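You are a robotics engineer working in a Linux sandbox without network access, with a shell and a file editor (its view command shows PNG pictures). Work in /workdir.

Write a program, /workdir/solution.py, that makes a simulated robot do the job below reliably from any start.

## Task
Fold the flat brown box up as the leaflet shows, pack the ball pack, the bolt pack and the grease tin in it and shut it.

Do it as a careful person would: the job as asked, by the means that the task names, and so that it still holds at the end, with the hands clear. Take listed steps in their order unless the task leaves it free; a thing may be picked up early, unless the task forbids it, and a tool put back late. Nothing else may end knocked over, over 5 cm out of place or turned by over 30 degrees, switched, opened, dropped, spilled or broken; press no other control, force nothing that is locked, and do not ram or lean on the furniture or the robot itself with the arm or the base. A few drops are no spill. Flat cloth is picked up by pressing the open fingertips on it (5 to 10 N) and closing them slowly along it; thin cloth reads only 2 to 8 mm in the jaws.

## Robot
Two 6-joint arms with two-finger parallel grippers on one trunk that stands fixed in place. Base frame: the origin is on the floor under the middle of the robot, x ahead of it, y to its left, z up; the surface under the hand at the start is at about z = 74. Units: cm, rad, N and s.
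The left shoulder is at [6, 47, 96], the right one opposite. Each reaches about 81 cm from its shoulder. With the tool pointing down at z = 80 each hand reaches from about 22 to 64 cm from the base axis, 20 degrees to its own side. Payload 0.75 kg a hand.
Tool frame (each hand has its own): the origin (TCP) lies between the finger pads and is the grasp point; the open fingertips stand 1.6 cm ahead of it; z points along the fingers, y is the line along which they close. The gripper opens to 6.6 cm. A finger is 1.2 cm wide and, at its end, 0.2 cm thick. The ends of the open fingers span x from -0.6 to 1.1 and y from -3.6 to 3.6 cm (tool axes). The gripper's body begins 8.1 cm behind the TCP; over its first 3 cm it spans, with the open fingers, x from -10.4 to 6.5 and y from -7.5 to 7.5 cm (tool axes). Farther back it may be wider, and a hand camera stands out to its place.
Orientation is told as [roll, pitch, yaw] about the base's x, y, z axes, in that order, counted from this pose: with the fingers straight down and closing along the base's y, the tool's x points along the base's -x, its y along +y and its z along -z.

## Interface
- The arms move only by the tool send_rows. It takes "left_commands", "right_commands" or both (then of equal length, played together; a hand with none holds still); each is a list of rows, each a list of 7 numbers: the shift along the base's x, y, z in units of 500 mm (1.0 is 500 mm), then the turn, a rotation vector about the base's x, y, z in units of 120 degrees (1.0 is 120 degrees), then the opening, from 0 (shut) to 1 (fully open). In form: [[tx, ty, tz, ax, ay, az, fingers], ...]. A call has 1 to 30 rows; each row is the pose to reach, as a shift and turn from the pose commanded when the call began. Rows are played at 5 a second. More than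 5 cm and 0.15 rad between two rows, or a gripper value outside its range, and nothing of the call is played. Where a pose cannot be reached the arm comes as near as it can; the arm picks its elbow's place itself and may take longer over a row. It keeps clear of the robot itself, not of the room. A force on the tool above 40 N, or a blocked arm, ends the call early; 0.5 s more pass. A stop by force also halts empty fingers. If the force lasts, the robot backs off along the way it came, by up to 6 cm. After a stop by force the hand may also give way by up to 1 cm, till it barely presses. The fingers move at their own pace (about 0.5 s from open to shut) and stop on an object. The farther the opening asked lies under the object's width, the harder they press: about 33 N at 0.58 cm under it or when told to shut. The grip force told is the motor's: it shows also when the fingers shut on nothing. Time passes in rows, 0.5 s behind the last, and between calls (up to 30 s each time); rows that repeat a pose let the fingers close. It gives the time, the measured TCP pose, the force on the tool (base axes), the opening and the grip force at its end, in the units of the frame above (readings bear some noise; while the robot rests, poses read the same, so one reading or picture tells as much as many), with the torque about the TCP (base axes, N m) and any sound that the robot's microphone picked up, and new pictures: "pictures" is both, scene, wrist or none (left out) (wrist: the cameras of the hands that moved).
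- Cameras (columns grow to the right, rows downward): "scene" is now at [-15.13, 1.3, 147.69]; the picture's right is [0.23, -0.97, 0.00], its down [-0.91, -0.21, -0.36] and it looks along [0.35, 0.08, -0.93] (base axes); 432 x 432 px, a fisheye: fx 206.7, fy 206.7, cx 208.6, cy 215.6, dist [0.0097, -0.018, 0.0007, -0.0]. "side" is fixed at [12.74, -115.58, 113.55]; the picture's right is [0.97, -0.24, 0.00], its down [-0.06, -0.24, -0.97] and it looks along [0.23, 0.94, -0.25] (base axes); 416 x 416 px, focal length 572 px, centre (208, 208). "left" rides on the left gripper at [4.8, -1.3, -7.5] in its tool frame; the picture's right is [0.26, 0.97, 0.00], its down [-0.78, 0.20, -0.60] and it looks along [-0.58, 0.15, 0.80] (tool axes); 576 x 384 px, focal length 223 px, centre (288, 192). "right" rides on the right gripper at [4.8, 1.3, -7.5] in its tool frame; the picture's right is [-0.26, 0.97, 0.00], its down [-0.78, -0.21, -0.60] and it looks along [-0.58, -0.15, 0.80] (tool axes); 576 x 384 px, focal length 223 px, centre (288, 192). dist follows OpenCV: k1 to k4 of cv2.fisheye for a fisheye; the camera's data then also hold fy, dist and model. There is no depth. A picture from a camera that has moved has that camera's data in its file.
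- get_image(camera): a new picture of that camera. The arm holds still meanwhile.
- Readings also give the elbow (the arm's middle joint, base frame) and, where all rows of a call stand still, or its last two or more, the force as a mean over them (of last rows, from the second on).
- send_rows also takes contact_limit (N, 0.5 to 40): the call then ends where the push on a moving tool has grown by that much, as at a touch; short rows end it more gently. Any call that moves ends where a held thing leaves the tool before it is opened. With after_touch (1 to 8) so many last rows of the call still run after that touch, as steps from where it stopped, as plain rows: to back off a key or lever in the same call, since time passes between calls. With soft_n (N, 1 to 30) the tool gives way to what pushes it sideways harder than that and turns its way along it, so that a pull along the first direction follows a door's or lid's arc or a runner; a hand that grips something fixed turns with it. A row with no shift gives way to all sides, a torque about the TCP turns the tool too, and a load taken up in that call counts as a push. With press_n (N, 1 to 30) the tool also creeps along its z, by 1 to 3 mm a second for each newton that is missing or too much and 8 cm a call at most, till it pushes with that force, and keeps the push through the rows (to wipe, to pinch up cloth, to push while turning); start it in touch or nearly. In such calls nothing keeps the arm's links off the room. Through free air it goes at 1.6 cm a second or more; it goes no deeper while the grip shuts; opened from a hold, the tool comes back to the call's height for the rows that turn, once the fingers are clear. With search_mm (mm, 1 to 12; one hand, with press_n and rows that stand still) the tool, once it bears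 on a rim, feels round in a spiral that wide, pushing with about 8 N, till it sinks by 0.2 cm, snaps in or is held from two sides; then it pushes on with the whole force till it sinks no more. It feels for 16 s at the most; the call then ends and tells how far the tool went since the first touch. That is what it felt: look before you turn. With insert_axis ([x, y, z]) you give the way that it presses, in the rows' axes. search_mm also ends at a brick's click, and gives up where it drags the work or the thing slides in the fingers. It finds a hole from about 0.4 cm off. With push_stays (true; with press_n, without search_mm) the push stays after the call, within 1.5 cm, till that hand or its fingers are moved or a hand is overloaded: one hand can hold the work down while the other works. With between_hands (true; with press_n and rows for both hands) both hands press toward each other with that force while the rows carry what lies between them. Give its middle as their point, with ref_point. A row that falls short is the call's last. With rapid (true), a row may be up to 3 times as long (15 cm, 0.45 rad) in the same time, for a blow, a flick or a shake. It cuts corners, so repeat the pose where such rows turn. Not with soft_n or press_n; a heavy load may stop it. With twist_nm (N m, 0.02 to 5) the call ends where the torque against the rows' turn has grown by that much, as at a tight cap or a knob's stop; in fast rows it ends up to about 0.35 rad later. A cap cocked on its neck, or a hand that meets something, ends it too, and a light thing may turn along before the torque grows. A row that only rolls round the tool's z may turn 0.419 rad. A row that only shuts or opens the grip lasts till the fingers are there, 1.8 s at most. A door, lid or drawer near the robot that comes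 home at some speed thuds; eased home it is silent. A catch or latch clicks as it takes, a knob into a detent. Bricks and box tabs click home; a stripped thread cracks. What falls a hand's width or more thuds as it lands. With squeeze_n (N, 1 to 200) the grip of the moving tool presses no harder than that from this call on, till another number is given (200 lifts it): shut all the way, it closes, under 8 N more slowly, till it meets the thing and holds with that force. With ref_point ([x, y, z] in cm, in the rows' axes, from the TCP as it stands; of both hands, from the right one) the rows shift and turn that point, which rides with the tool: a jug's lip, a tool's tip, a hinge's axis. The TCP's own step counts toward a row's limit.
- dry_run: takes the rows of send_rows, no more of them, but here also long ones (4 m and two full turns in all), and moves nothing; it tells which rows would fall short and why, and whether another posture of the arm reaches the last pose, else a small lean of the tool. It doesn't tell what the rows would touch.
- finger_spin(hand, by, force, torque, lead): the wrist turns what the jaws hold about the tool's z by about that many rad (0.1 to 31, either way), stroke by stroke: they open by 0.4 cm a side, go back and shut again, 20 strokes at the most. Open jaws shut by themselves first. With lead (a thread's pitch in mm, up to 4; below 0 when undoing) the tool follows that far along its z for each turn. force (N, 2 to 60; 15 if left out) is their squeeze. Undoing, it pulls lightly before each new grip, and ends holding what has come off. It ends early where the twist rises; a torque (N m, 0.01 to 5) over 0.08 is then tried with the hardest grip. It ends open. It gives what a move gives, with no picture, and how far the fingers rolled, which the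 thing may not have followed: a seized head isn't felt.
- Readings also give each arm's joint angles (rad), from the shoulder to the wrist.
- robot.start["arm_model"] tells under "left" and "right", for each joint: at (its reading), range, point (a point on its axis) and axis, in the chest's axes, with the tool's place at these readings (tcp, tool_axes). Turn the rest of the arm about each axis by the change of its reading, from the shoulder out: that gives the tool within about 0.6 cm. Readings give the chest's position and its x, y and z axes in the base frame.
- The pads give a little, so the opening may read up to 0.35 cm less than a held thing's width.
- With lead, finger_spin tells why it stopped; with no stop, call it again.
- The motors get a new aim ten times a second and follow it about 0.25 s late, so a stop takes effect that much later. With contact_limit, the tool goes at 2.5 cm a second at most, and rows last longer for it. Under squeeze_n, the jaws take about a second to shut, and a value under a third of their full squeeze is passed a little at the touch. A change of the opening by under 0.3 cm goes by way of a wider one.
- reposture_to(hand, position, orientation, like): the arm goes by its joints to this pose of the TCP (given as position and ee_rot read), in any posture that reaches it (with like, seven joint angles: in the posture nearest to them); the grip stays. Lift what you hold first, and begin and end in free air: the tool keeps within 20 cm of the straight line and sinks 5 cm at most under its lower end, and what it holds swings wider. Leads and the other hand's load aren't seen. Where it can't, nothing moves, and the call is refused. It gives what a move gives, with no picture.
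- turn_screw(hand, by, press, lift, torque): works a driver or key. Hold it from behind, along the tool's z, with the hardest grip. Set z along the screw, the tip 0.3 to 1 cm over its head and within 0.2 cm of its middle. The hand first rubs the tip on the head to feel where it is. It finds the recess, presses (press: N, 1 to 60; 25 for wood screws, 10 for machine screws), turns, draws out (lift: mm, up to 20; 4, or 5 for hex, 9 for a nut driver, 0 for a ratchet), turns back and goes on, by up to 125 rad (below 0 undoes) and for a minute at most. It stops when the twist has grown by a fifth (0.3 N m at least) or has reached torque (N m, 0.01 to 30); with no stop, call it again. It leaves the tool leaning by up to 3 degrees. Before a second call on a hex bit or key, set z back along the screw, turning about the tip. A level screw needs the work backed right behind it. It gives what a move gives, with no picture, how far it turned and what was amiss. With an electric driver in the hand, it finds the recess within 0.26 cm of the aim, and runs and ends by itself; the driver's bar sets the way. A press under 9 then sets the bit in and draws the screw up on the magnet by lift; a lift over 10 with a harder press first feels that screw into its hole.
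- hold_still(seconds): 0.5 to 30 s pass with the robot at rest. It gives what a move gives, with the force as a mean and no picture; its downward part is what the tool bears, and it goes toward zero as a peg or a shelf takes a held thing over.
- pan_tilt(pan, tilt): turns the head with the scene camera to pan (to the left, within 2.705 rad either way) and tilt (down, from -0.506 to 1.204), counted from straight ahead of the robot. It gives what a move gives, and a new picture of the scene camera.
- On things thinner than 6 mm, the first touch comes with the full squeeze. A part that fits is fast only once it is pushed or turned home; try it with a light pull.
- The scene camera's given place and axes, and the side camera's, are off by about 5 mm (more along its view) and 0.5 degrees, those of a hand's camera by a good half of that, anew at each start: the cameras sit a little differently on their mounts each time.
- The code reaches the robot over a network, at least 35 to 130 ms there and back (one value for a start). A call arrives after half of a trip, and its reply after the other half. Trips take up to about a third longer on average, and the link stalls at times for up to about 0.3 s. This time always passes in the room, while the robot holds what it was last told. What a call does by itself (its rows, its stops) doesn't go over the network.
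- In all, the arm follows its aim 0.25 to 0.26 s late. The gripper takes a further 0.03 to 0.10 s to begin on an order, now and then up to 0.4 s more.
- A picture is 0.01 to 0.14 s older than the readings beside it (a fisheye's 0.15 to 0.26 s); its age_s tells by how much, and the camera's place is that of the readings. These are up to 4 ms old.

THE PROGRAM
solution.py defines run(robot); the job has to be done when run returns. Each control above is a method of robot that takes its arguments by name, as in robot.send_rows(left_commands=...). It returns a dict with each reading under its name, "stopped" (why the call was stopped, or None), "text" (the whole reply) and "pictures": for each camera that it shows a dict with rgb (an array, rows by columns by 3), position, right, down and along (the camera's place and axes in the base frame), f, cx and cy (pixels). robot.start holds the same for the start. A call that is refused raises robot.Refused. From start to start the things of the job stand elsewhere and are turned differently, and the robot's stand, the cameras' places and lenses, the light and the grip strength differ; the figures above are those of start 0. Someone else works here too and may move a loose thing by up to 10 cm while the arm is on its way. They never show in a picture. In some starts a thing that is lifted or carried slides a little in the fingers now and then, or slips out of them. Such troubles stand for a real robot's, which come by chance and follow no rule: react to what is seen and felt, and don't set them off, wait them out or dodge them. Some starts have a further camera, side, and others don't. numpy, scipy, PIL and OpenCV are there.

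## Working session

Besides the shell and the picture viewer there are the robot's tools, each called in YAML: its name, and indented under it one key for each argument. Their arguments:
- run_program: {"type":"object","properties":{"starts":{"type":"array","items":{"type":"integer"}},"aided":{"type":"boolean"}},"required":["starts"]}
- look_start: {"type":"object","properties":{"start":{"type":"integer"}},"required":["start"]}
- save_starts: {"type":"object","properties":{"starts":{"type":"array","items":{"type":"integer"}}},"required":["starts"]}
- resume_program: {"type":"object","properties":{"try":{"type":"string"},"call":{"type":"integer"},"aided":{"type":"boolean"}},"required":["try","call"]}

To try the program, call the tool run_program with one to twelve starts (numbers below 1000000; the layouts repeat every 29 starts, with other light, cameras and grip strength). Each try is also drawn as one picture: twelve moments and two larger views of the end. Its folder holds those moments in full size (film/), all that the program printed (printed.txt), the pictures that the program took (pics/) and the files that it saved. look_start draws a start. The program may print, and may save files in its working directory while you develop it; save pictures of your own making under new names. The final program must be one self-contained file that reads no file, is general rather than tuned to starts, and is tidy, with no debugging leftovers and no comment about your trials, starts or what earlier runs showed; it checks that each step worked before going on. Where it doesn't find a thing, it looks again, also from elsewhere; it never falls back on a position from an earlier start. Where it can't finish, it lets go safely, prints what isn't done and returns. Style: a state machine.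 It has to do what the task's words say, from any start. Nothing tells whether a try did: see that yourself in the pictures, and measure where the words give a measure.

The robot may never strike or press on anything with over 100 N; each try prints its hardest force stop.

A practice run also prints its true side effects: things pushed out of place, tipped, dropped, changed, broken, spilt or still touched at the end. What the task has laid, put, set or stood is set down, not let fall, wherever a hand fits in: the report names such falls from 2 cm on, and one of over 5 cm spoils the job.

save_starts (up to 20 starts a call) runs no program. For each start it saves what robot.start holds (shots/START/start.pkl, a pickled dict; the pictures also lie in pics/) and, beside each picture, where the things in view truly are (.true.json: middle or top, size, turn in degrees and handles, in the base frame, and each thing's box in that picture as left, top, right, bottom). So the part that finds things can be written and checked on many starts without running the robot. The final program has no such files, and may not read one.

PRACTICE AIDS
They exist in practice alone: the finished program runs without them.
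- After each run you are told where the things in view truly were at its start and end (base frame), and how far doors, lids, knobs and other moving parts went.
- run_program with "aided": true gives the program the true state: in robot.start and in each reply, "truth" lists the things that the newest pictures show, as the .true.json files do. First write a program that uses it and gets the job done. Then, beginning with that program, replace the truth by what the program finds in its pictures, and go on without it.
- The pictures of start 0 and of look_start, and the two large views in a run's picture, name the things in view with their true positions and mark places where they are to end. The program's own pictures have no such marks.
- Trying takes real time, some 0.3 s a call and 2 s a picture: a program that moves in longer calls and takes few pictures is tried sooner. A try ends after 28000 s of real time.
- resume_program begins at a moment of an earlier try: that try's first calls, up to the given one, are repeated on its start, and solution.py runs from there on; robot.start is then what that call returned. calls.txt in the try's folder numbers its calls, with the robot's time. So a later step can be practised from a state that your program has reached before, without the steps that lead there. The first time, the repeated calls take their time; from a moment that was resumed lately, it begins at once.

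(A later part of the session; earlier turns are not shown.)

```bash
cd /workdir && cat src/f_job.py
```

```text
# ---------------------------------------------------------------- the job

TIP_CORNER = 0.52  # from the middle of a fingertip to its corner
DOUBLE_WALL = 0.92  # the most that the jaws read on the front wall when its tabs stand over their slots
WINGS, ROLLED = ("far wing", "near wing"), ("front wall", "wall top", "inner wall")
ON_FRONT_WALL, ON_FLOOR = (0, 10.5, 25), (0, 2, 15)  # where the left hand presses on the card, and its lean
OVER_THINGS, OVER_WALL = 2.8, 7.3  # how high things are carried
SHUT_PLACE = (37.5, -4, 0)  # where both hands reach round the box to shut it
LOOKOUTS = ((42, 28, -90), (42, 15, -90), (30, 22, 0), (44, 22, 0), (36, 36, -90), (50, 30, -45), (36, 5, -45))
PINCHES = {  # on the flat blank: where the fingertips go, and how the hand lies
    "flap": (vec(0, FLAP_Y - 2.3, 0), hand_axes(0, -90)),
    "far wing": (vec(11.3, -25, 0), turn(Z, 8) @ hand_axes(-180, -90)),
    "near wing": (vec(-11.3, -25, 0), turn(Z, -8) @ hand_axes(0, -90)),
}
HOLD = 22  # N with which one hand pins the card while the other folds it


def finger(point, rotation, outward):
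    """Where the middle of the open tips must be for the outward finger's lowest corner to lie at this point."""
    across = rotation[:, 1] * np.sign(rotation[:, 1] @ outward)
    return point - across * OPEN / 2 + Z * TIP_CORNER * abs(rotation[2, 0])


def other(hand):
    return HANDS[hand == "left"]


class Hinge:
    """A panel, the place on its crease where a hand works, and how that hand is held."""

    def __init__(self, rig, hand, point, out, width, rotation):
        self.rig, self.hand, self.rotation = rig, hand, rotation
        self.point, self.out, self.width = vec(*point, 0), out, width

    def at(self, reach, height, inward=0, down=0):
        """The outer finger, so far out from the crease and so high, pushing inward and down."""
        tip = finger(self.point + reach * self.out + height * Z, self.rotation, self.out)
        return self.rig.at(tip, self.rotation, OPEN, -inward * self.out - down * Z)

    def arc(self, degrees, radius, squeeze=0, lift=0, drop=0):
        """The outer finger on the panel at that angle, pushing toward the crease and round it."""
        (reach, height), (cos, sin) = polar(radius, degrees), polar(1, degrees)
        return self.at(reach, height - drop, squeeze * cos + lift * sin, squeeze * sin - lift * cos)

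    def angle(self):
        """How far round the crease the outer finger has come."""
        offset = self.rig.tip(self.hand) - finger(self.point + CARD / 2 * Z, self.rotation, self.out)
        return np.degrees(np.arctan2(offset[2], offset @ self.out))


class Job:
    """The actions of the state machine."""

    def __init__(self, robot):
        self.robot, self.rig = robot, Rig(robot)
        self.box, self.arms = self.rig.box, self.rig.arms
        self.items, self.table, self.carried = things_to_pack(), None, None

    # -------------------------------------------------------- finding things

    def hover(self, **goals):
        """Takes the hands as near to these goals in the air as they reach."""
        self.rig.move({hand: [self.arms[hand].within_reach(goal)] for hand, goal in goals.items()}, rest=1, free=True)

    def park(self):
        """Takes both hands out of the head's view."""
        self.hover(left=Goal((36, 30, 96), hand_axes(-45), OPEN), right=Goal((36, -38, 96), hand_axes(45), OPEN))

    def search(self, turns, stands=({},)):
        """Searches for the box with the head's camera, from one direction after another."""
        self.park()
        for pan, tilt in ((-0.1, 1.0), (-0.4, 0.8), (0.2, 1.2)):
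            scene = View("scene", self.robot.pan_tilt(pan=pan, tilt=tilt)["pictures"]["scene"], self.arms)
            if self.box.search(scene, turns, stands):
                return scene
        raise Trouble("the box doesn't show")

    def survey(self):
        """Finds the flat box and the table's edges, and learns how the hands' cameras sit."""
        rig, scene, unknown = self.rig, self.search(np.arange(-180, 180, 4)), set(HANDS)
        for n, (left, right) in enumerate((((-2, 17, 16), (0, -16, 16)), ((-3, 11, 8), (5, -12, 8)))):
            self.hover(left=rig.at(left, hand_axes(-90 * n, 10 + 15 * n)),
                       right=rig.at(right, hand_axes(-90 * n, -15 * n)))
            for hand in HANDS:
                view = rig.view(hand)
                if hand in unknown and self.box.find_mount(view):
                    unknown.remove(hand)
                require(self.box.update(view) >= 0, "the box isn't where it was")
        self.table = Table(self.box.camera(scene)[0])

    def find_again(self, stands):
        """Finds the half-folded box after a trouble, and sees in which of these ways its lid stands."""
        self.search(np.arange(-60, 61, 4), stands)
        raised = self.box.angle("back wall") > 10
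        self.hover(left=Goal(self.box.origin + (-2, 17, 20 if raised else 15), hand_axes(0, 20), OPEN),
                   right=Goal(self.box.origin + (0, -18, 24 if raised else 15), hand_axes(0, -20), OPEN))
        self.rig.look(*HANDS)

    def let_go(self):
        """Puts back what is being carried, and draws both hands out and up."""
        if self.carried and self.arms["left"].width > 2.5:
            with suppress(Trouble):
                self.carry(self.carried, self.carried.centre, self.arms["left"].present().rotation)
        self.carried = None
        for hand, arm in self.arms.items():
            start, width = arm.present(), min(arm.width + 2, OPEN)
            drawn = start.tip - 3 * start.rotation[:, 2] + Z
            raised = vec(*drawn[:2], max(drawn[2], TABLE + 9))
            clear = vec(drawn[0] - 2, drawn[1] + 4 * arm.side, max(drawn[2], TABLE + 16))
            opening = [(start.tip, start.width)] * 2 + [(start.tip, width)] * 3
            for path in (opening, [(drawn, width), (raised, width)], [(clear, width)]):
                with suppress(Trouble):
                    self.rig.move({hand: [Goal(tip, start.rotation, jaws) for tip, jaws in path]},
                                  rest=1, free=len(path) == 1, squeeze_n=200)

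    def find_items(self, items):
        """Looks over the table from one place after another till all of them have shown."""
        missing = list(items)
        for x, y, yaw in LOOKOUTS:
            self.hover(left=Goal((x, y, TABLE + 21), hand_axes(yaw, 15 * (y < 10)), 0))
            camera = self.box.camera(self.rig.view("left"))[0]
            missing = [item for item in missing if not item.find(camera)]
            if not missing:
                return
        raise Trouble(f"the {missing[0].name} doesn't show")

    # -------------------------------------------------------- moving the things to pack

    def grip_for(self, item):
        """The left hand's yaw and lean for a thing, and whether it then grips the long way."""
        options = []
        turns = dict.fromkeys(range(-90, 1, 15), 0) if item.round else {0: 0, 90: 30, 20: 28, -20: 28}
        for (askew, awkward), lean in product(turns.items(), range(0, 45, 5)):
            yaw = askew if item.round else (item.yaw + askew + 125) % 180 - 125
            stretched = self.arms["left"].overreach(item.centre, item_axes(yaw, lean))
            options.append((20 * stretched + lean + awkward + abs(yaw + 90) / 50, yaw, lean, askew == 90))
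        return min(options)[1:]

    def pick(self, item):
        """Grips a thing where it shows from close above. Returns the hand's lean, and if it grips the long way."""
        rig, arm = self.rig, self.arms["left"]
        for _ in range(5):
            aimed, lay, (yaw, lean, lengthwise) = item.centre, item.yaw, self.grip_for(item)
            rotation = item_axes(yaw, lean)
            rig.move({"left": [Goal(aimed + height * Z, rotation, OPEN) for height in (9, 4.5)]}, rest=1, free=True)
            if not item.find(self.box.camera(rig.view("left"))[0], aimed):
                self.find_items([item])
                continue
            twist = 0 if item.round else (item.yaw - lay + 90) % 180 - 90
            if np.linalg.norm(item.centre - aimed) > 1 or abs(twist) > 12:
                continue
            rotation = item_axes(yaw + twist, lean)
            descent = [Goal(item.centre + height * Z, rotation, OPEN) for height in (2.8, GRIP_HEIGHT)]
            rig.move({"left": descent}, step=0.6, rest=1)
            if arm.true_tip()[0][2] < TABLE + 1.4:
                rig.grip("left", 0)
                if abs(arm.width - item.size[int(not lengthwise)] + 0.15) < 0.5:
                    self.carried = item
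                    return lean, lengthwise
                rig.grip("left", OPEN)
            rig.rise("left", 5)
        raise Trouble(f"the {item.name} couldn't be gripped")

    def carry(self, item, place, rotation):
        """Takes what the left hand grips to that place, no higher than need be, and sets it down."""
        rig, arm = self.rig, self.arms["left"]
        start, end, held = arm.present(), Goal(place + GRIP_HEIGHT * Z, rotation, 0), arm.width
        count = int(np.linalg.norm(end.tip - start.tip) / 1.8)
        path = [start.toward(end, part) for part in np.linspace(0, 1, count + 2)]
        for goal in path:
            beside_box = (np.abs((goal.tip - self.box.origin) @ self.box.axes)[:2] - (SIDE_X, END_Y)).max()
            goal.tip[2] = TABLE + GRIP_HEIGHT + np.clip(OVER_WALL + 5 - beside_box, OVER_THINGS, OVER_WALL)
        item.fell = True
        over_place = Goal(end.tip + OVER_THINGS * Z, rotation, 0)
        rig.move({"left": path + [path[-1], over_place]}, step=2.6, rest=1, free=True, laden=True)
        rig.grip("left", 0)
        require(abs(arm.width - held) < 1, f"the {item.name} slipped")
        descent = [Goal(end.tip + above * Z, rotation, 0, -down * Z) for above, down in ((1, 0), (0, 0), (0, 3))]
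        rig.move({"left": descent}, step=0.5, rest=1)
        rig.grip("left", min(held + 1.4, OPEN))
        rig.rise("left", path[-1].tip[2] - end.tip[2] + 2.5)
        item.centre, item.fell, self.carried = place, False, None

    def set_aside(self, item):
        """Moves a thing to the nearest bare spot that is clear of the card and easy to reach."""
        spots = self.table.bare_spots(item.centre)
        require(len(spots), "the table has no bare spot")
        lean, lengthwise = self.pick(item)
        gaps = np.min([np.linalg.norm(spots - near.centre, axis=1) for near in self.items if near is not item], 0)
        stretched = self.arms["left"].overreach(spots + 2 * X, TOOL_DOWN)
        faults = np.maximum([3 * (self.table.aside - spots[:, 1]), 8.5 - gaps, stretched], 0).sum(0)
        best = (np.linalg.norm(spots - item.centre, axis=1) + 20 * faults).argmin()
        self.carry(item, spots[best], item_axes(0 if lengthwise else -90, lean))
        item.yaw = 90.0

    def make_room(self):
        """Moves those of the things to pack that lie where the card will slide."""
        for _ in range(4):
            self.find_items(self.items)
            swept = self.work_place(-1) + 19, self.table.aside - 1.5
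            in_way = [item for item in self.items if (item.centre[:2] < swept).all()]
            if not in_way:
                return
            for item in sorted(in_way, key=lambda item: -item.centre[1]):
                self.set_aside(item)
        raise Trouble("the things to pack are still in the way")

    def lies_within(self, item, x=SIDE_X - 1, y=END_Y - 1):
        """Whether a thing lies that close to the middle of the box's floor."""
        return (np.abs((item.centre - self.box.origin) @ self.box.axes) < (x, y, 1)).all()

    def pack(self, item):
        """Puts a thing in its berth. One that fell into the box is set down anew if the hand fits round it."""
        for _ in range(4):
            self.find_items([item])
            yaw, lean, lengthwise = self.grip_for(item)
            if self.lies_within(item):
                if not (item.fell and self.lies_within(item, 3.7, 4.5) and abs(yaw + 90) < 25):
                    return
                item.fell = False
            elif lengthwise or lean > 15:
                self.set_aside(item)
                continue
            self.rig.look("left", "scene")
            lean, lengthwise = self.pick(item)
            place = item.centre if lengthwise or lean > 20 else self.box.origin + self.box.axes @ item.berth
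            self.carry(item, place, self.box.axes @ item_axes(-90 * (not lengthwise), lean))
            if item.find(self.box.camera(self.rig.view("left"))[0], place, CARD) and self.lies_within(item):
                return
        raise Trouble(f"the {item.name} isn't in the box")

    # -------------------------------------------------------- holding and sliding the card

    def work_place(self, s):
        """The box's x for work on the far (s = 1) or the near side wall (s = -1).

        The near edge then lies well on the table or well over its rim, and the far one is clear of the leaflet.
        """
        edge = SIDE_X + WALL
        x = edge + (25.75 if self.table.near > 27.5 else max(25.75, self.table.near + 2.1))
        return min(x, self.table.leaflet - (edge + 3 if s > 0 else 10.4))

    def bearing(self, hand, down, sideways=(0, 0, 0)):
        """The hand stays where it is and pushes so."""
        goal = self.arms[hand].present()
        return Goal(goal.tip, goal.rotation, goal.width, self.box.axes @ sideways - down * Z)

    def pin(self, spots, force):
        """Pins the card to the table with both open fingertips of each hand; a spot is x, y and the hand's lean."""
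        def over(x, y, lean, height, part):
            touching = CARD + TIP_CORNER * abs(np.sin(np.radians(lean)))
            return self.rig.at((x, y, touching + height), hand_axes(-90, lean), OPEN, -part * force * Z)

        def paths(*stages):
            return {hand: [over(*spot, *stage) for stage in stages] for hand, spot in spots.items()}

        self.rig.move(paths((8.5, 0), (1.5, 0)), rest=1, free=True)
        self.rig.look(*spots)
        self.rig.move(paths((0.7, 0), (0, 0), (0, 0.4), (0, 1)), step=0.8)

    def slide(self, x, y, yaw=0):
        """Slides the card under both hands, or the right alone if the left can't reach, till it lies at that place."""
        rig, box = self.rig, self.box
        for slack in (1.4, 1, 1, 1.4, 2, 2):
            offset, twist = vec(x, y, TABLE) - box.origin, yaw - np.degrees(box.x[2])
            if (np.abs([*offset[:2], twist]) < slack * vec(0.7, 1.3, 3)).all():
                return
            pressing = rig.at((*ON_FRONT_WALL[:2], 0), hand_axes(-90, ON_FRONT_WALL[2]))
            alone = self.arms["left"].overreach(pressing.tip, pressing.rotation) > 0.5
            spots = {"right": (0, -6, -10)} if alone else {"left": ON_FRONT_WALL, "right": (0, -20, -10)}
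            self.pin(spots, 8)
            origin, paths = box.origin, {}
            for hand in spots:
                start, turns = self.arms[hand].present(), [turn(Z, k / 4 * twist) for k in range(5)]
< truncated lines 275-466 >
...c(0, END_Y + height, -CARD / 2), {"front wall": 89})
            lean = np.degrees(np.arctan2(high[2] - low[2], low[1] - high[1]))
            push = -force * vec(0, max(cos, 0) + 0.1, sin)
            return rig.at((high + low) / 2, hand_axes(0, lean), np.linalg.norm(high - low), push)

        if not self.arms["right"].goal.push.any():
            self.pin({"right": (0, -3.3, -15)}, HOLD)
        bent, width = (24, 3) if box.angle("wall top") + box.angle("inner wall") < 45 else (49, 4)
        rig.move({"left": [leaning(51, bent, width, 4, 5), leaning(51, bent, width, 2)]}, step=2, rest=1, free=True)
        raising = [leaning(front, bent + more, width) for front, more in ((62, 2), (76, 6), (88, 12))]
        rig.move({"left": raising + [spanning(bent + 36, 4.3, 9), spanning(85, 4.2, 11)]}, step=0.8, rest=1)
        for crease in ROLLED:
            box.expect(crease, 58, 10)
        rig.move({"left": [spanning(110, 3.9, 12), spanning(130, 3.6, 13)]}, step=0.3, rest=8)
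        away = [rig.at(tip, hand_axes(-90, -15)) for tip in ((0, -3.3, 7.5), (0, -14, 10))]
        rig.move({"right": [self.bearing("right", 0), *away]}, free=True)
        rig.move({"left": [spanning(130, 3.3, 6, 1.8), spanning(135, 2.5, 3, 3.15)]}, step=0.6, rest=1)

    def lock_tabs(self):
        """Pinches the inner wall upright, wipes it down till its tabs enter their slots, and presses them home."""
        rig, arm = self.rig, self.arms["left"]

        def astride(inner, outer, height=1.15, width=None, down=0):
            width = outer - inner if width is None else width
            return rig.at((0, (inner + outer) / 2, height), hand_axes(0), width, -down * Z)

        def on_top(height, down=0):
            return rig.at((0, 7.75, height), hand_axes(-90), 0, -down * Z)

        rig.move({"left": [astride(5.3, 8.45, 2.3), astride(5.5, 8.4, 1.6), astride(5.6, 8.4)]}, step=0.8, rest=1)
        for _ in range(6):
            closing = [astride(8.35 - part * arm.width, 8.35) for part in (0.75, 0.55)]
            rig.move({"left": closing + [astride(7.3, 8.3, width=0)]}, rest=3)
            if not DOUBLE_WALL < arm.width < 2.8:
                break
            rig.move({"left": [astride(7.5 - arm.width, 8.45)]}, rest=3, free=True)
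        if arm.width <= DOUBLE_WALL:
            forces = 0, 0, 0, 4, 8, 12, 16, 16, 16, 16, 8, 0
            rig.move({"left": [astride(7.3, 8.3, 0.95 - down / 40, 0, down) for down in forces]}, squeeze_n=7)
        for crease in ROLLED:
            self.box.expect(crease, 89.5, 5)
        self.pin({"right": (0, -16, -10)}, 12)
        rig.grip("left", OPEN, squeeze_n=200)
        rig.rise("left", 9)
        if not rig.clicks:
            self.confirm("left", "front wall", 89.5, dict.fromkeys(ROLLED, 89.5))
        rig.move({"left": [on_top(8.5), on_top(6.5)]}, rest=1, free=True)
        rig.move({"left": [on_top(5.6, down) for down in (0, 5, 10, 15, 20, 20, 20, 10, 0)]}, step=0.5)
        rig.rise(*HANDS, 7)
        require(rig.clicks, "the tabs didn't click home")
        for crease in (*ROLLED, "far side", "near side", "far front ear", "near front ear"):
            self.box.expect(crease, 89.5, 1)
        rig.look("left", "scene", moved=True)

    def pinching(self, panel, stand, width=0, back=0, pull=0):
        """The right hand's jaws astride the flap or a wing as it would stand, or drawn so far back from it."""
        (point, axes), (rotations, shifts), k = PINCHES[panel], self.box.poses(stand), NAMES.index(panel)
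        tip = rotations[k] @ (point - back * axes[:, 2]) + shifts[k]
        return Goal(tip, rotations[k] @ axes, width, -pull * rotations[NAMES.index("lid")] @ Y)

    def pinch(self, panel, stand):
        """Comes up to the flap or a wing, and shuts the right hand's jaws on it."""
        self.rig.move({"right": [self.pinching(panel, stand, 5, back) for back in (8, 4)]}, rest=1, free=True)
        self.rig.move({"right": [self.pinching(panel, stand, 4.5)]}, step=1.2, rest=1)
        self.rig.grip("right", 0)
        require(self.arms["right"].width > 0.1, f"the {panel} wasn't caught")

    def unpinch(self, panel, stand):
        """Lets go of the flap or a wing, and takes the right hand to where it looks down on it."""
        above = self.rig.at((PINCHES[panel][0][0], -20, 23), hand_axes(-90, -17))
        self.rig.grip("right", 3)
        self.rig.move({"right": [self.pinching(panel, stand, 3, 6), above]}, rest=1, free=True)

    def raise_lid(self):
        """Tilts the box till the flap can be pinched, and draws lid and back wall up taut against the ears."""
        rig, box = self.rig, self.box
        holding = self.take_box(min(37.5, self.table.leaflet - 14.2), 6)
        start, bent = max(box.angle("back wall"), 0), box.angle("lid")
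        raised = max(start, 15 - 0.8 * bent)
        rig.move({"left": [holding(0.8 * (raised - start))]}, rest=3)
        self.pinch("flap", {"back wall": raised, "flap": max(30 - raised - bent, box.angle("flap"))})

        def lifting(back, pull):
            stand = {"back wall": back, "lid": bent * (1 - pull / 7), "flap": max(48 - back, -20)}
            return self.pinching("flap", stand, pull=pull)

        rig.move({"left": [holding()], "right": [lifting(start, 0)]}, step=1, rest=1)
        box.expect("flap", 46 - start, 3)
        self.leave_box()
        self.pin({"left": ON_FLOOR}, 16)
        rising = [lifting(back, min(2 * k, 7)) for k, back in enumerate(np.linspace(start, 92, 24))]
        rig.move({"right": rising}, step=1.2, rest=1)
        rig.wait(6)
        require(self.arms["right"].width > 0.1, "the flap slipped")
        bent = 0
        rig.move({"right": [lifting(back, (back - 42) / 8) for back in range(82, 41, -8)]}, step=2)
        self.unpinch("flap", {"back wall": 42, "lid": 0, "flap": 6})
        box.expect("flap", 2, 4)
        self.confirm("right", "back wall", 39, {"lid": 2})

    def fold_wing(self, s):
        """Pinches a wing of the raised lid and turns it well past square; s is 1 for the far, -1 for the near one."""
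        rig, box, wing = self.rig, self.box, END_NAMES[s] + " wing"
        if not self.arms["left"].goal.push.any():
            self.pin({"left": ON_FLOOR}, 16)
        start = max(box.angle(wing), 15)
        self.pinch(wing, {wing: start})
        rig.move({"right": [self.pinching(wing, {wing: fold}) for fold in np.linspace(start, 118, 12)]}, rest=1)
        box.expect(wing, 35, 20)
        rig.wait(7)
        require(self.arms["right"].width > 0.1, f"the {wing} slipped")
        rig.move({"right": [self.pinching(wing, {wing: fold}) for fold in range(110, 69, -10)]})
        self.unpinch(wing, {wing: 70})
        self.confirm("right", wing, 68)

    def fold_flap(self):
        """Pinches the flap and turns it far over. The box is free meanwhile, and follows to where the wrist can."""
        rig, box = self.rig, self.box
        rig.rise("left", 10)
        self.hover(left=rig.at((0, 22, 16), hand_axes(-90, 15)))
        self.pinch("flap", {})
        place, back, flap = box.x[Tracker.PLACE].copy(), box.angle("back wall"), box.angle("flap")

        def folding(first, last, count):
            for *box.x[Tracker.PLACE], lowered, fold in np.linspace(first, last, count):
                yield self.pinching("flap", {"back wall": lowered, "flap": fold})

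        over, rest = (place[0], -5, 0, 27 - box.angle("lid"), 140), (37.5, 5, 0, back, 83)
        rig.move({"right": list(folding((*place, back, flap), over, 14))}, rest=1)
        box.expect("flap", 45, 20)
        rig.wait(8)
        require(self.arms["right"].width > 0.1, "the flap slipped")
        rig.move({"right": list(folding(over, rest, 8))}, step=2, rest=1)
        self.unpinch("flap", {"flap": 83})
        box.expect("flap", 83, 7)
        rig.look("right", "scene", moved=True)
        self.confirm("right", "flap", 83)

    # -------------------------------------------------------- shutting

    def on_lid(self, back, lid, along, lean, across=0, away=0, down=0):
        """The right hand's open fingertips on the outside of the lid, so far along it."""
        point = self.box.point("lid", vec(across, LID_Y - along, -CARD - away), {"back wall": back, "lid": lid})
        return self.rig.at(point, hand_axes(-90, lean), OPEN, -down * Z)

    def bracing(self, gap=0.0, height=2.5):
        """The left hand's open fingertips before the front wall."""
        return self.rig.at((0, END_Y + 0.6 + gap, height), hand_axes(-90, 35))

    def see_lid(self, back, lid, **others):
        """Measures the back wall's and the lid's angles, given what is expected of each and its spread."""
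        for crease, (degrees, spread) in {"back wall": back, "lid": lid, **others}.items():
            self.box.expect(crease, degrees, spread)
        self.rig.look(*HANDS, moved=True)
        return self.box.angle("back wall"), self.box.angle("lid")

    def tip_lid(self):
        """Pushes the lid forward till it leans over the box, while the left hand keeps the box from sliding."""
        rig, box = self.rig, self.box
        if box.angle("back wall") < 70:
            self.take_box(*SHUT_PLACE)
            self.leave_box()
        rig.move({"left": [self.bracing(3, 9), self.bracing(2)]}, rest=1, free=True)
        back, lid = self.see_lid((box.angle("back wall"), 4), (box.angle("lid"), 4))
        stages = (40, 2, 13.3), (55, 7, 13.3), (70, 11, 13), (80, 13, 12), (88, 16, 11), (90, 31, 10)
        stages = [stage for stage in stages if stage[0] + stage[1] > back + lid] or [(back, lid, 10)]
        behind = [self.on_lid(back, lid, stages[0][2] + beyond, lean, 7.5, away)
                  for beyond, lean, away in ((9.5, -50, 1), (6, -58, 4), (0, -58, 3))]
        rig.move({"left": [self.bracing()], "right": behind}, rest=1, free=True)
        rig.move({"right": [self.on_lid(*stage, -58, 7.5) for stage in stages]}, step=1.5, rest=10, free=True)
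        box.expect("back wall", 90, 2)
        box.expect("lid", stages[-1][1] - 2, 3)

    def tuck_wings(self):
        """Both hands pinch the wings in and take the lid down by them till they are inside the side walls."""
        rig, box = self.rig, self.box

        def on_wing(s, lid, fold, depth):
            wing = END_NAMES[s] + " wing"
            return box.point(wing, vec(s * (LID_X + depth), LID_Y - 10, -CARD / 2), {"lid": lid, wing: fold})

        def spanning(lid, fold, push=0):
            drop = polar(3.1, fold)[1] + 0.35 + min(push, 4) / 7
            tilt = turn(vec(0, *polar(1, 90 - lid)), np.degrees(np.arcsin(drop / OPEN)))
            return rig.at(on_wing(1, lid, fold, 3.1) - OPEN / 2 * tilt @ X, tilt @ hand_axes(-90, -60), OPEN, -push * X)

        def poking(lid, fold, push=0, away=0):
            tip = on_wing(-1, lid, fold, 3.4) + vec(-0.43 - 0.6 * away, 0, away)
            return rig.at(tip, hand_axes(0, 10, -34), 0, push * X)

        def pinch(*stages):
            """Returns how much farther apart the hands end than they should."""
            rig.move({"right": [spanning(*stage) for stage in stages],
                      "left": [poking(*stage) for stage in stages]}, step=0.5, rest=1)
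            return sum(-arm.side * (arm.true_tip()[0] - arm.goal.tip) @ box.axes[:, 0] for arm in self.arms.values())

        around = [self.bracing(3, 9), rig.at((-12, 14, 16), hand_axes(-45, 8, -3), 0)]
        rig.move({"left": around + [poking(box.angle("lid"), 40, 0, away) for away in (4, 1.5)]}, rest=1, free=True)
        start = self.see_lid((90, 2), (box.angle("lid"), 4))[1]
        lid = min(start, 30)
        gap = pinch((start, 40), (start, 56), (start, 70, 2), (lid, 85, 3), (lid, 108, 4))
        require(gap < 0.45, "the wings don't fold in")
        gap = pinch(*[(lid, 108, 4) for lid in (34, 40, 50, 60)])
        rig.move({"right": [spanning(59, 85), self.on_lid(90, 56, 9.5, -52, 7.5, 0.5)],
                  "left": [poking(59, 85), poking(56, 60, 0, 2)]}, step=1, rest=1, free=True)
        self.see_lid((89, 2), (54, 5), **dict.fromkeys(WINGS, (88, 2)))
        views = [rig.view("right")]
        rig.move({"left": [poking(56, 60, 0, 6)] + around[::-1] + [self.bracing(2), self.bracing()]}, rest=1, free=True)
        views += [rig.view("left"), rig.view("scene")]
        hidden = all(box.favours({wing: 88}, {wing: 45}, *views) > 0.35 for wing in WINGS)
        require(gap < 1.1 and hidden, "the wings aren't inside the side walls")

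    def tuck_flap(self):
        """Takes the lid down to the front wall, and on while the left hand holds its flap in."""
        rig, box = self.rig, self.box

        def on_flap(lid, fold, depth, push=0, away=0):
            point = box.point("flap", vec(0, FLAP_Y - depth, -CARD / 2), {"back wall": 90, "lid": lid, "flap": fold})
            return rig.at(point + vec(0, 0.35 + away, 0.3 * away), hand_axes(-90, 50), OPEN, -push * Y)

        start = box.angle("lid")
        require(start > 42, "the lid has sprung back", back_to="tip the lid over")
        over_lid = [self.on_lid(90, start, 10, -45, 5, 1), self.on_lid(90, start, 11.5, -38, 0, 1)]
        rig.move({"right": over_lid}, step=2, rest=1, free=True)
        stages = (start, 0), (max(start, 60), 2), (67, 3)
        rig.move({"right": [self.on_lid(90, lid, 11.5, -35, down=down) for lid, down in stages]}, step=0.8, rest=1)
        before_flap = [self.bracing(2.5, 4), on_flap(66, 80, 3, 0, 2.5), on_flap(66, 80, 3, 0, 1)]
        rig.move({"left": before_flap}, step=2.5, rest=1, free=True)
        lid = self.see_lid((90, 1), (66, 3))[1]
        rig.move({"left": [on_flap(lid, 85, 3), on_flap(lid, 106, 3, 2)]}, step=0.5, rest=1)
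        stages = (73, 2.8), (80, 1.9)
        rig.move({"left": [on_flap(lid, 106, depth, 2) for lid, depth in stages],
                  "right": [self.on_lid(90, lid, 11.5, -35, down=4) for lid, _ in stages]}, step=0.5, rest=2)
        require(rig.tip("right")[2] < WALL + 3.2, "the flap doesn't go inside the front wall")
        box.expect("lid", 82, 3)
        leaving = [on_flap(80, 90, 1.5, 0, 3), self.bracing(2.5), self.bracing(0.1)]
        rig.move({"left": leaving}, step=1.5, rest=1, free=True)

    def press_shut(self):
        """Presses the lid home, holds it for its creases to settle, and lifts the hands off."""
        rig, stages = self.rig, ((85, 4), (90, 5), (91, 6))
        rig.move({"right": [self.on_lid(90, lid, 11.5, -30, down=down) for lid, down in stages]}, step=0.6, rest=1)
        rig.wait(10)
        rig.move({"right": [self.on_lid(90, 90, 11.5, -30, away=away) for away in (0, 1.5, 9)],
                  "left": [self.bracing(0.1), self.bracing(2), self.bracing(4, 11)]}, rest=1, free=True)
        self.see_lid((89, 3), (89, 4), flap=(88, 2))

    def check_shut(self):
        self.park()
        self.rig.wait(5)
        scene = self.rig.view("scene")
        self.box.loosen(0.3, 1)
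        self.box.update(scene)
        require(self.box.favours({"lid": 91}, {"lid": 74}, scene) > 0.55, "the lid doesn't stay shut")
```

```bash
cd /workdir && sed -n 272,470p src/f_job.py
```

```text
            origin, paths = box.origin, {}
            for hand in spots:
                start, turns = self.arms[hand].present(), [turn(Z, k / 4 * twist) for k in range(5)]
                tips = [origin + k / 4 * offset + rotation @ (start.tip - origin) for k, rotation in enumerate(turns)]
                drag = start.push + 2.5 * unit(tips[-1] - tips[0])
                paths[hand] = [Goal(tip, rotation @ start.rotation, OPEN, drag) for tip, rotation in zip(tips, turns)]
            rig.move(paths, step=1.2, rest=1)
            box.x[Tracker.PLACE] = x, y, np.radians(yaw - alone * twist / 2)  # under one hand it may not turn along
            rig.rise(*spots, 8)
            rig.look(*HANDS, "scene", moved=True)
        raise Trouble("the box doesn't slide into place")

    def take_box(self, x, y, yaw=0):
        """Pinches the front wall and takes the box to that place. Returns the hand's goal for any tilt of the box."""
        rig, arm = self.rig, self.arms["left"]

        def astride(tilt=0, height=3.3, width=0):
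            foot, rotation = vec(0, END_Y, 0), turn(X, -tilt)
            return rig.at(foot + rotation @ (0, -0.35, height), rotation @ hand_axes(0, 3, -lean), width)

        for lean in (0, 12, 24, 36):
            if arm.overreach(astride().tip, astride().rotation) < 0.5:
                break
        rig.move({"left": [astride(0, height, 4) for height in (12, 7.5)]}, rest=1, free=True)
        rig.look("left")
        rig.move({"left": [astride(width=4)]}, step=1.2, rest=1)
        rig.grip("left", 0)
        require(arm.width > 0.5, "the front wall wasn't caught")
        self.box.x[Tracker.PLACE] = x, y, yaw
        rig.move({"left": [astride()]}, step=1.5, rest=1)
        return astride

    def leave_box(self):
        self.rig.grip("left", 4)
        self.rig.rise("left", 5.2)

    # -------------------------------------------------------- folding

    def pry(self, hinge, squeeze, drop):
        """Presses a fingertip on the table against a panel's edge and lifts. Returns how far it ends off its arc."""
        rig, hand, holder, edge = self.rig, hinge.hand, other(hinge.hand), hinge.width
        rig.move({hand: [hinge.at(edge + 0.8, 3), hinge.at(edge + 0.6, 1.2)]}, step=1.5, rest=1, free=True)
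        rig.look(hand)
        landing = [hinge.at(edge + 0.55, height, 0, down) for height, down in ((0.3, 0), (0, 2), (0, 5))]
        pressing = [hinge.at(edge + gap, 0, inward, down)
                    for gap, inward, down in ((0.5, 4, 4), (0, 5, 4), (0, squeeze, 5), (0, squeeze + 1, 3))]
        plain, braced = self.bearing(holder, HOLD), self.bearing(holder, HOLD, 0.5 * squeeze * hinge.out)
        rig.move({hand: landing + pressing, holder: [plain] * 5 + [braced]}, step=0.6)
        lifting = [hinge.arc(degrees, edge, squeeze, min(degrees / 2, 2 + degrees / 8), drop * min(degrees / 14, 1))
                   for degrees in range(0, 35, 2)]
        rig.move({hand: lifting})
        arm = self.arms[hand]
        return np.linalg.norm(arm.true_tip()[0] - arm.goal.tip)

    def lift_edge(self, crease, hinge):
        """Pries a flat panel up a little, lets it settle, then gets the fingertip under it and lifts it halfway."""
        rig, hand, edge, holder, ajar = self.rig, hinge.hand, hinge.width, other(hinge.hand), False
        for firmly in (13, 14.5, 16, 16, 14.5, 16, 16):
            standing = self.box.angle(crease) > 24
            miss = self.pry(hinge, *((8, 0.6) if ajar or standing else (firmly, 0)))
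            held = standing or miss < 1.15
            if not held and miss < 2.7:
                held = self.box.favours({crease: 42}, {crease: 2}, rig.view(hand)) > 0.45
            if standing or held and ajar:
                onward = [hinge.arc(degrees, edge, squeeze, 4, 0.7) for degrees, squeeze in ((43, 5), (58, 2))]
                rig.move({hand: onward, holder: [self.bearing(holder, HOLD)]}, step=0.6)
                return
            away = [hinge.arc(33, edge, 4, 2), hinge.at(edge + 0.8, 3.5)]
            rig.move({hand: away, holder: [self.bearing(holder, HOLD)]}, step=0.8)
            if ajar := held:
                self.box.expect(crease, 9, 4)
            else:
                rig.move({hand: [hinge.at(edge + 1.5, 9)]}, rest=1, free=True)
                self.gauge(hand, {crease: 48})
        raise Trouble(f"the {crease} can't be pried up")

    def press_over(self, hinge, peak):
        """Pushes a lifted panel on to the peak angle, holds it there to take its set, and eases it back."""
        rig, hand, holder, radius = self.rig, hinge.hand, other(hinge.hand), hinge.width - 1.2
        angles, force, short = np.linspace(75, peak, 6), peak / 22, []
        pushing = [hinge.arc(degrees, radius, 0, degrees / 22, -CARD) for degrees in angles]
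        rig.move({hand: pushing, holder: [self.bearing(holder, HOLD)]}, step=1.2, rest=1)
        while sum(degrees < 2.5 for degrees in short) < 7 and len(short) < 16:
            short.append(peak - hinge.angle())
            force = np.clip(force + np.clip(0.45 * short[-1], -3, 4), 0, 22)
            rig.move({hand: [hinge.arc(peak, radius, 0, force, -CARD)]}, rest=4)
        easing = [hinge.arc(degrees, radius, drop=-CARD) for degrees in angles[-2::-1]]
        rig.move({hand: easing + [hinge.at(2, 4), hinge.at(4, 9)]}, step=1.5, rest=1, free=True)

    def gauge(self, hand, folded):
        """Measures in a hand's picture how far some creases have come on their way to these angles."""
        view = self.rig.view(hand)
        best, *others = [{crease: part * degrees for crease, degrees in folded.items()} for part in (0.1, 0.4, 0.7, 1)]
        for stand in others:
            if self.box.favours(stand, best, view) > 0.5:
                best = stand
        for crease, degrees in best.items():
            self.box.expect(crease, degrees, 7)
        self.box.loosen(0.3, 1)
        self.box.update(view)

    def confirm(self, hand, crease, degrees, others=()):
        """Checks in a hand's picture that a crease stays at about that angle."""
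        self.gauge(hand, {crease: degrees, **dict(others)})
        require(self.box.angle(crease) > degrees - 10, f"the {crease} isn't up")

    def raise_side(self, s):
        """Folds a side wall so far over that it springs back to square; s is 1 for the far, -1 for the near one."""
        side, x = END_NAMES[s] + " side", self.work_place(s)
        wing_room = self.table.leaflet - 1.2 - (x + WING_X)
        self.slide(x, -5.5, 3 * min(wing_room, 0))
        hinge = Hinge(self.rig, "right", (s * SIDE_X, -5.5), s * X, WALL, hand_axes(-90, -16 - 4 * s, 7 * s))
        self.rig.move({"right": [self.rig.at((4 * s, -14, 9), hinge.rotation), hinge.at(WALL + 0.8, 8)]})
        self.pin({"left": (-2.5 * s, 0.2, 33)}, HOLD)
        self.lift_edge(side, hinge)
        self.press_over(hinge, 152)
        self.confirm("right", side, 89, {f"{END_NAMES[s]} {end} ear": -20 for end in ("front", "back")})
        self.rig.rise("left", 8)

    def fold_ear(self, hand, s):
        """Pinches an ear from above and turns it well past square about its crease."""
        rig, end = self.rig, self.arms[hand].side
        side, ear = END_NAMES[s] + " side", END_NAMES[s] + (" front ear" if end > 0 else " back ear")

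        def on_ear(wall, fold, width, height=3.4):
            tilt, swing = turn(Y, s * (90 - wall)), turn(Z, s * end * fold)
            return rig.at(vec(s * SIDE_X, end * SIDE_Y, CARD / 2) + tilt @ swing @ vec(0, end * 3.6, height),
                          tilt @ swing @ hand_axes(-90 * s * end), width)

        if self.box.angle(ear) > 75:
            return
        rig.move({hand: [on_ear(self.box.angle(side), -8, 5.5, height) for height in (9, 6.5)]}, rest=1, free=True)
        rig.look(hand)
        wall, fold = self.box.angle(side), max(self.box.angle(ear), -8)
        rig.move({hand: [on_ear(wall, fold, 5.5)]}, step=1.2, rest=1, free=True)
        rig.grip(hand, 0)
        require(self.arms[hand].width > 0.1, f"the {ear} wasn't caught")
        rig.move({hand: [on_ear(wall + part * (87 - wall), fold + part * (145 - fold), 0)
                         for part in np.linspace(0.1, 1, 10)]}, rest=1)
        self.box.expect(ear, 40, 20)
        rig.wait(7)
        require(self.arms[hand].width > 0.1, f"the {ear} slipped")
        rig.move({hand: [on_ear(87 + part * (wall - 87), 145 - 60 * part, 0) for part in np.linspace(0.2, 1, 5)]})
        rig.grip(hand, 2.5)
        rig.move({hand: [on_ear(wall, 85, 2.5, 9)]}, rest=1, free=True)
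        self.box.expect(ear, 84, 5)

    def fold_back_ears(self):
        self.pin({"left": (0, 16, 25)}, 12)
        for s in (-1, 1):
            self.fold_ear("right", s)
        self.rig.rise("left", 8)
        self.rig.move({"right": [self.rig.at((0, -20, 10), hand_axes(-90, -10))]})

    def fold_front_ears(self):
        self.slide(min(37.5, self.table.leaflet - 14.2), self.table.aside - INNER_END - 7)
        self.pin({"right": (0, -16, -10)}, 12)
        for s in (1, -1):
            self.fold_ear("left", s)
        self.rig.look("left")
        self.rig.rise("right", 9)

    def raise_front(self):
        """Pries up the inner wall, which opens a way under the front wall, and stands that against the ears."""
        rig = self.rig
        inner = Hinge(rig, "left", (0, 13.8), Y, INNER_END - 13.8, hand_axes(0, 10))
        front = Hinge(rig, "left", (0, END_Y), Y, WALL, hand_axes(0, 25))
        rig.move({"left": [rig.at((0, 14, 10), inner.rotation), inner.at(inner.width + 0.8, 8)]})
        self.pin({"right": (0, -3.3, -15)}, HOLD)
        self.lift_edge("wall top", inner)
        under = [front.at(7, 2), front.at(5.3, 0.6, 2), front.arc(14, 4.5, 1, 3, 0.3)]
        rig.move({"left": under + [front.arc(degrees, 4.3, 0, 4) for degrees in (30, 45, 60, 75, 86)]}, step=1, rest=1)
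        rig.wait(8)
        rig.move({"left": [front.arc(65, 4.3), front.at(5.5, 3.5), front.at(5.5, 11)]}, step=1.5, rest=1, free=True)
        self.confirm("left", "front wall", 50, {"wall top": 6, "inner wall": 15})

    def roll_over(self):
        """One finger turns the inner wall over the ears while the other backs the front wall.

        It presses close to the creases at first, or the inner one would take the bend that the outer one needs.
        """
        rig, box = self.rig, self.box

        def upper(front, over, along=1.25):
            inner = min(over / 2, 42)
            folds = {"front wall": front, "wall top": over - inner, "inner wall": inner}
            return box.point("inner wall", vec(0, INNER_Y + along, -CARD / 2), folds)

        def leaning(front, over, width, back=0, above=0):
            rotation = hand_axes(0, 52)
            return rig.at(upper(front, over) + vec(0, back, above) + width / 2 * rotation[:, 1], rotation, width)

        def spanning(over, height, force, along=1.25):
            high, (cos, sin) = upper(89, over, along), polar(1, over)
            low = box.point("front wall", vec(0, END_Y + height, -CARD / 2), {"front wall": 89})
            lean = np.degrees(np.arctan2(high[2] - low[2], low[1] - high[1]))
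            push = -force * vec(0, max(cos, 0) + 0.1, sin)
            return rig.at((high + low) / 2, hand_axes(0, lean), np.linalg.norm(high - low), push)
```

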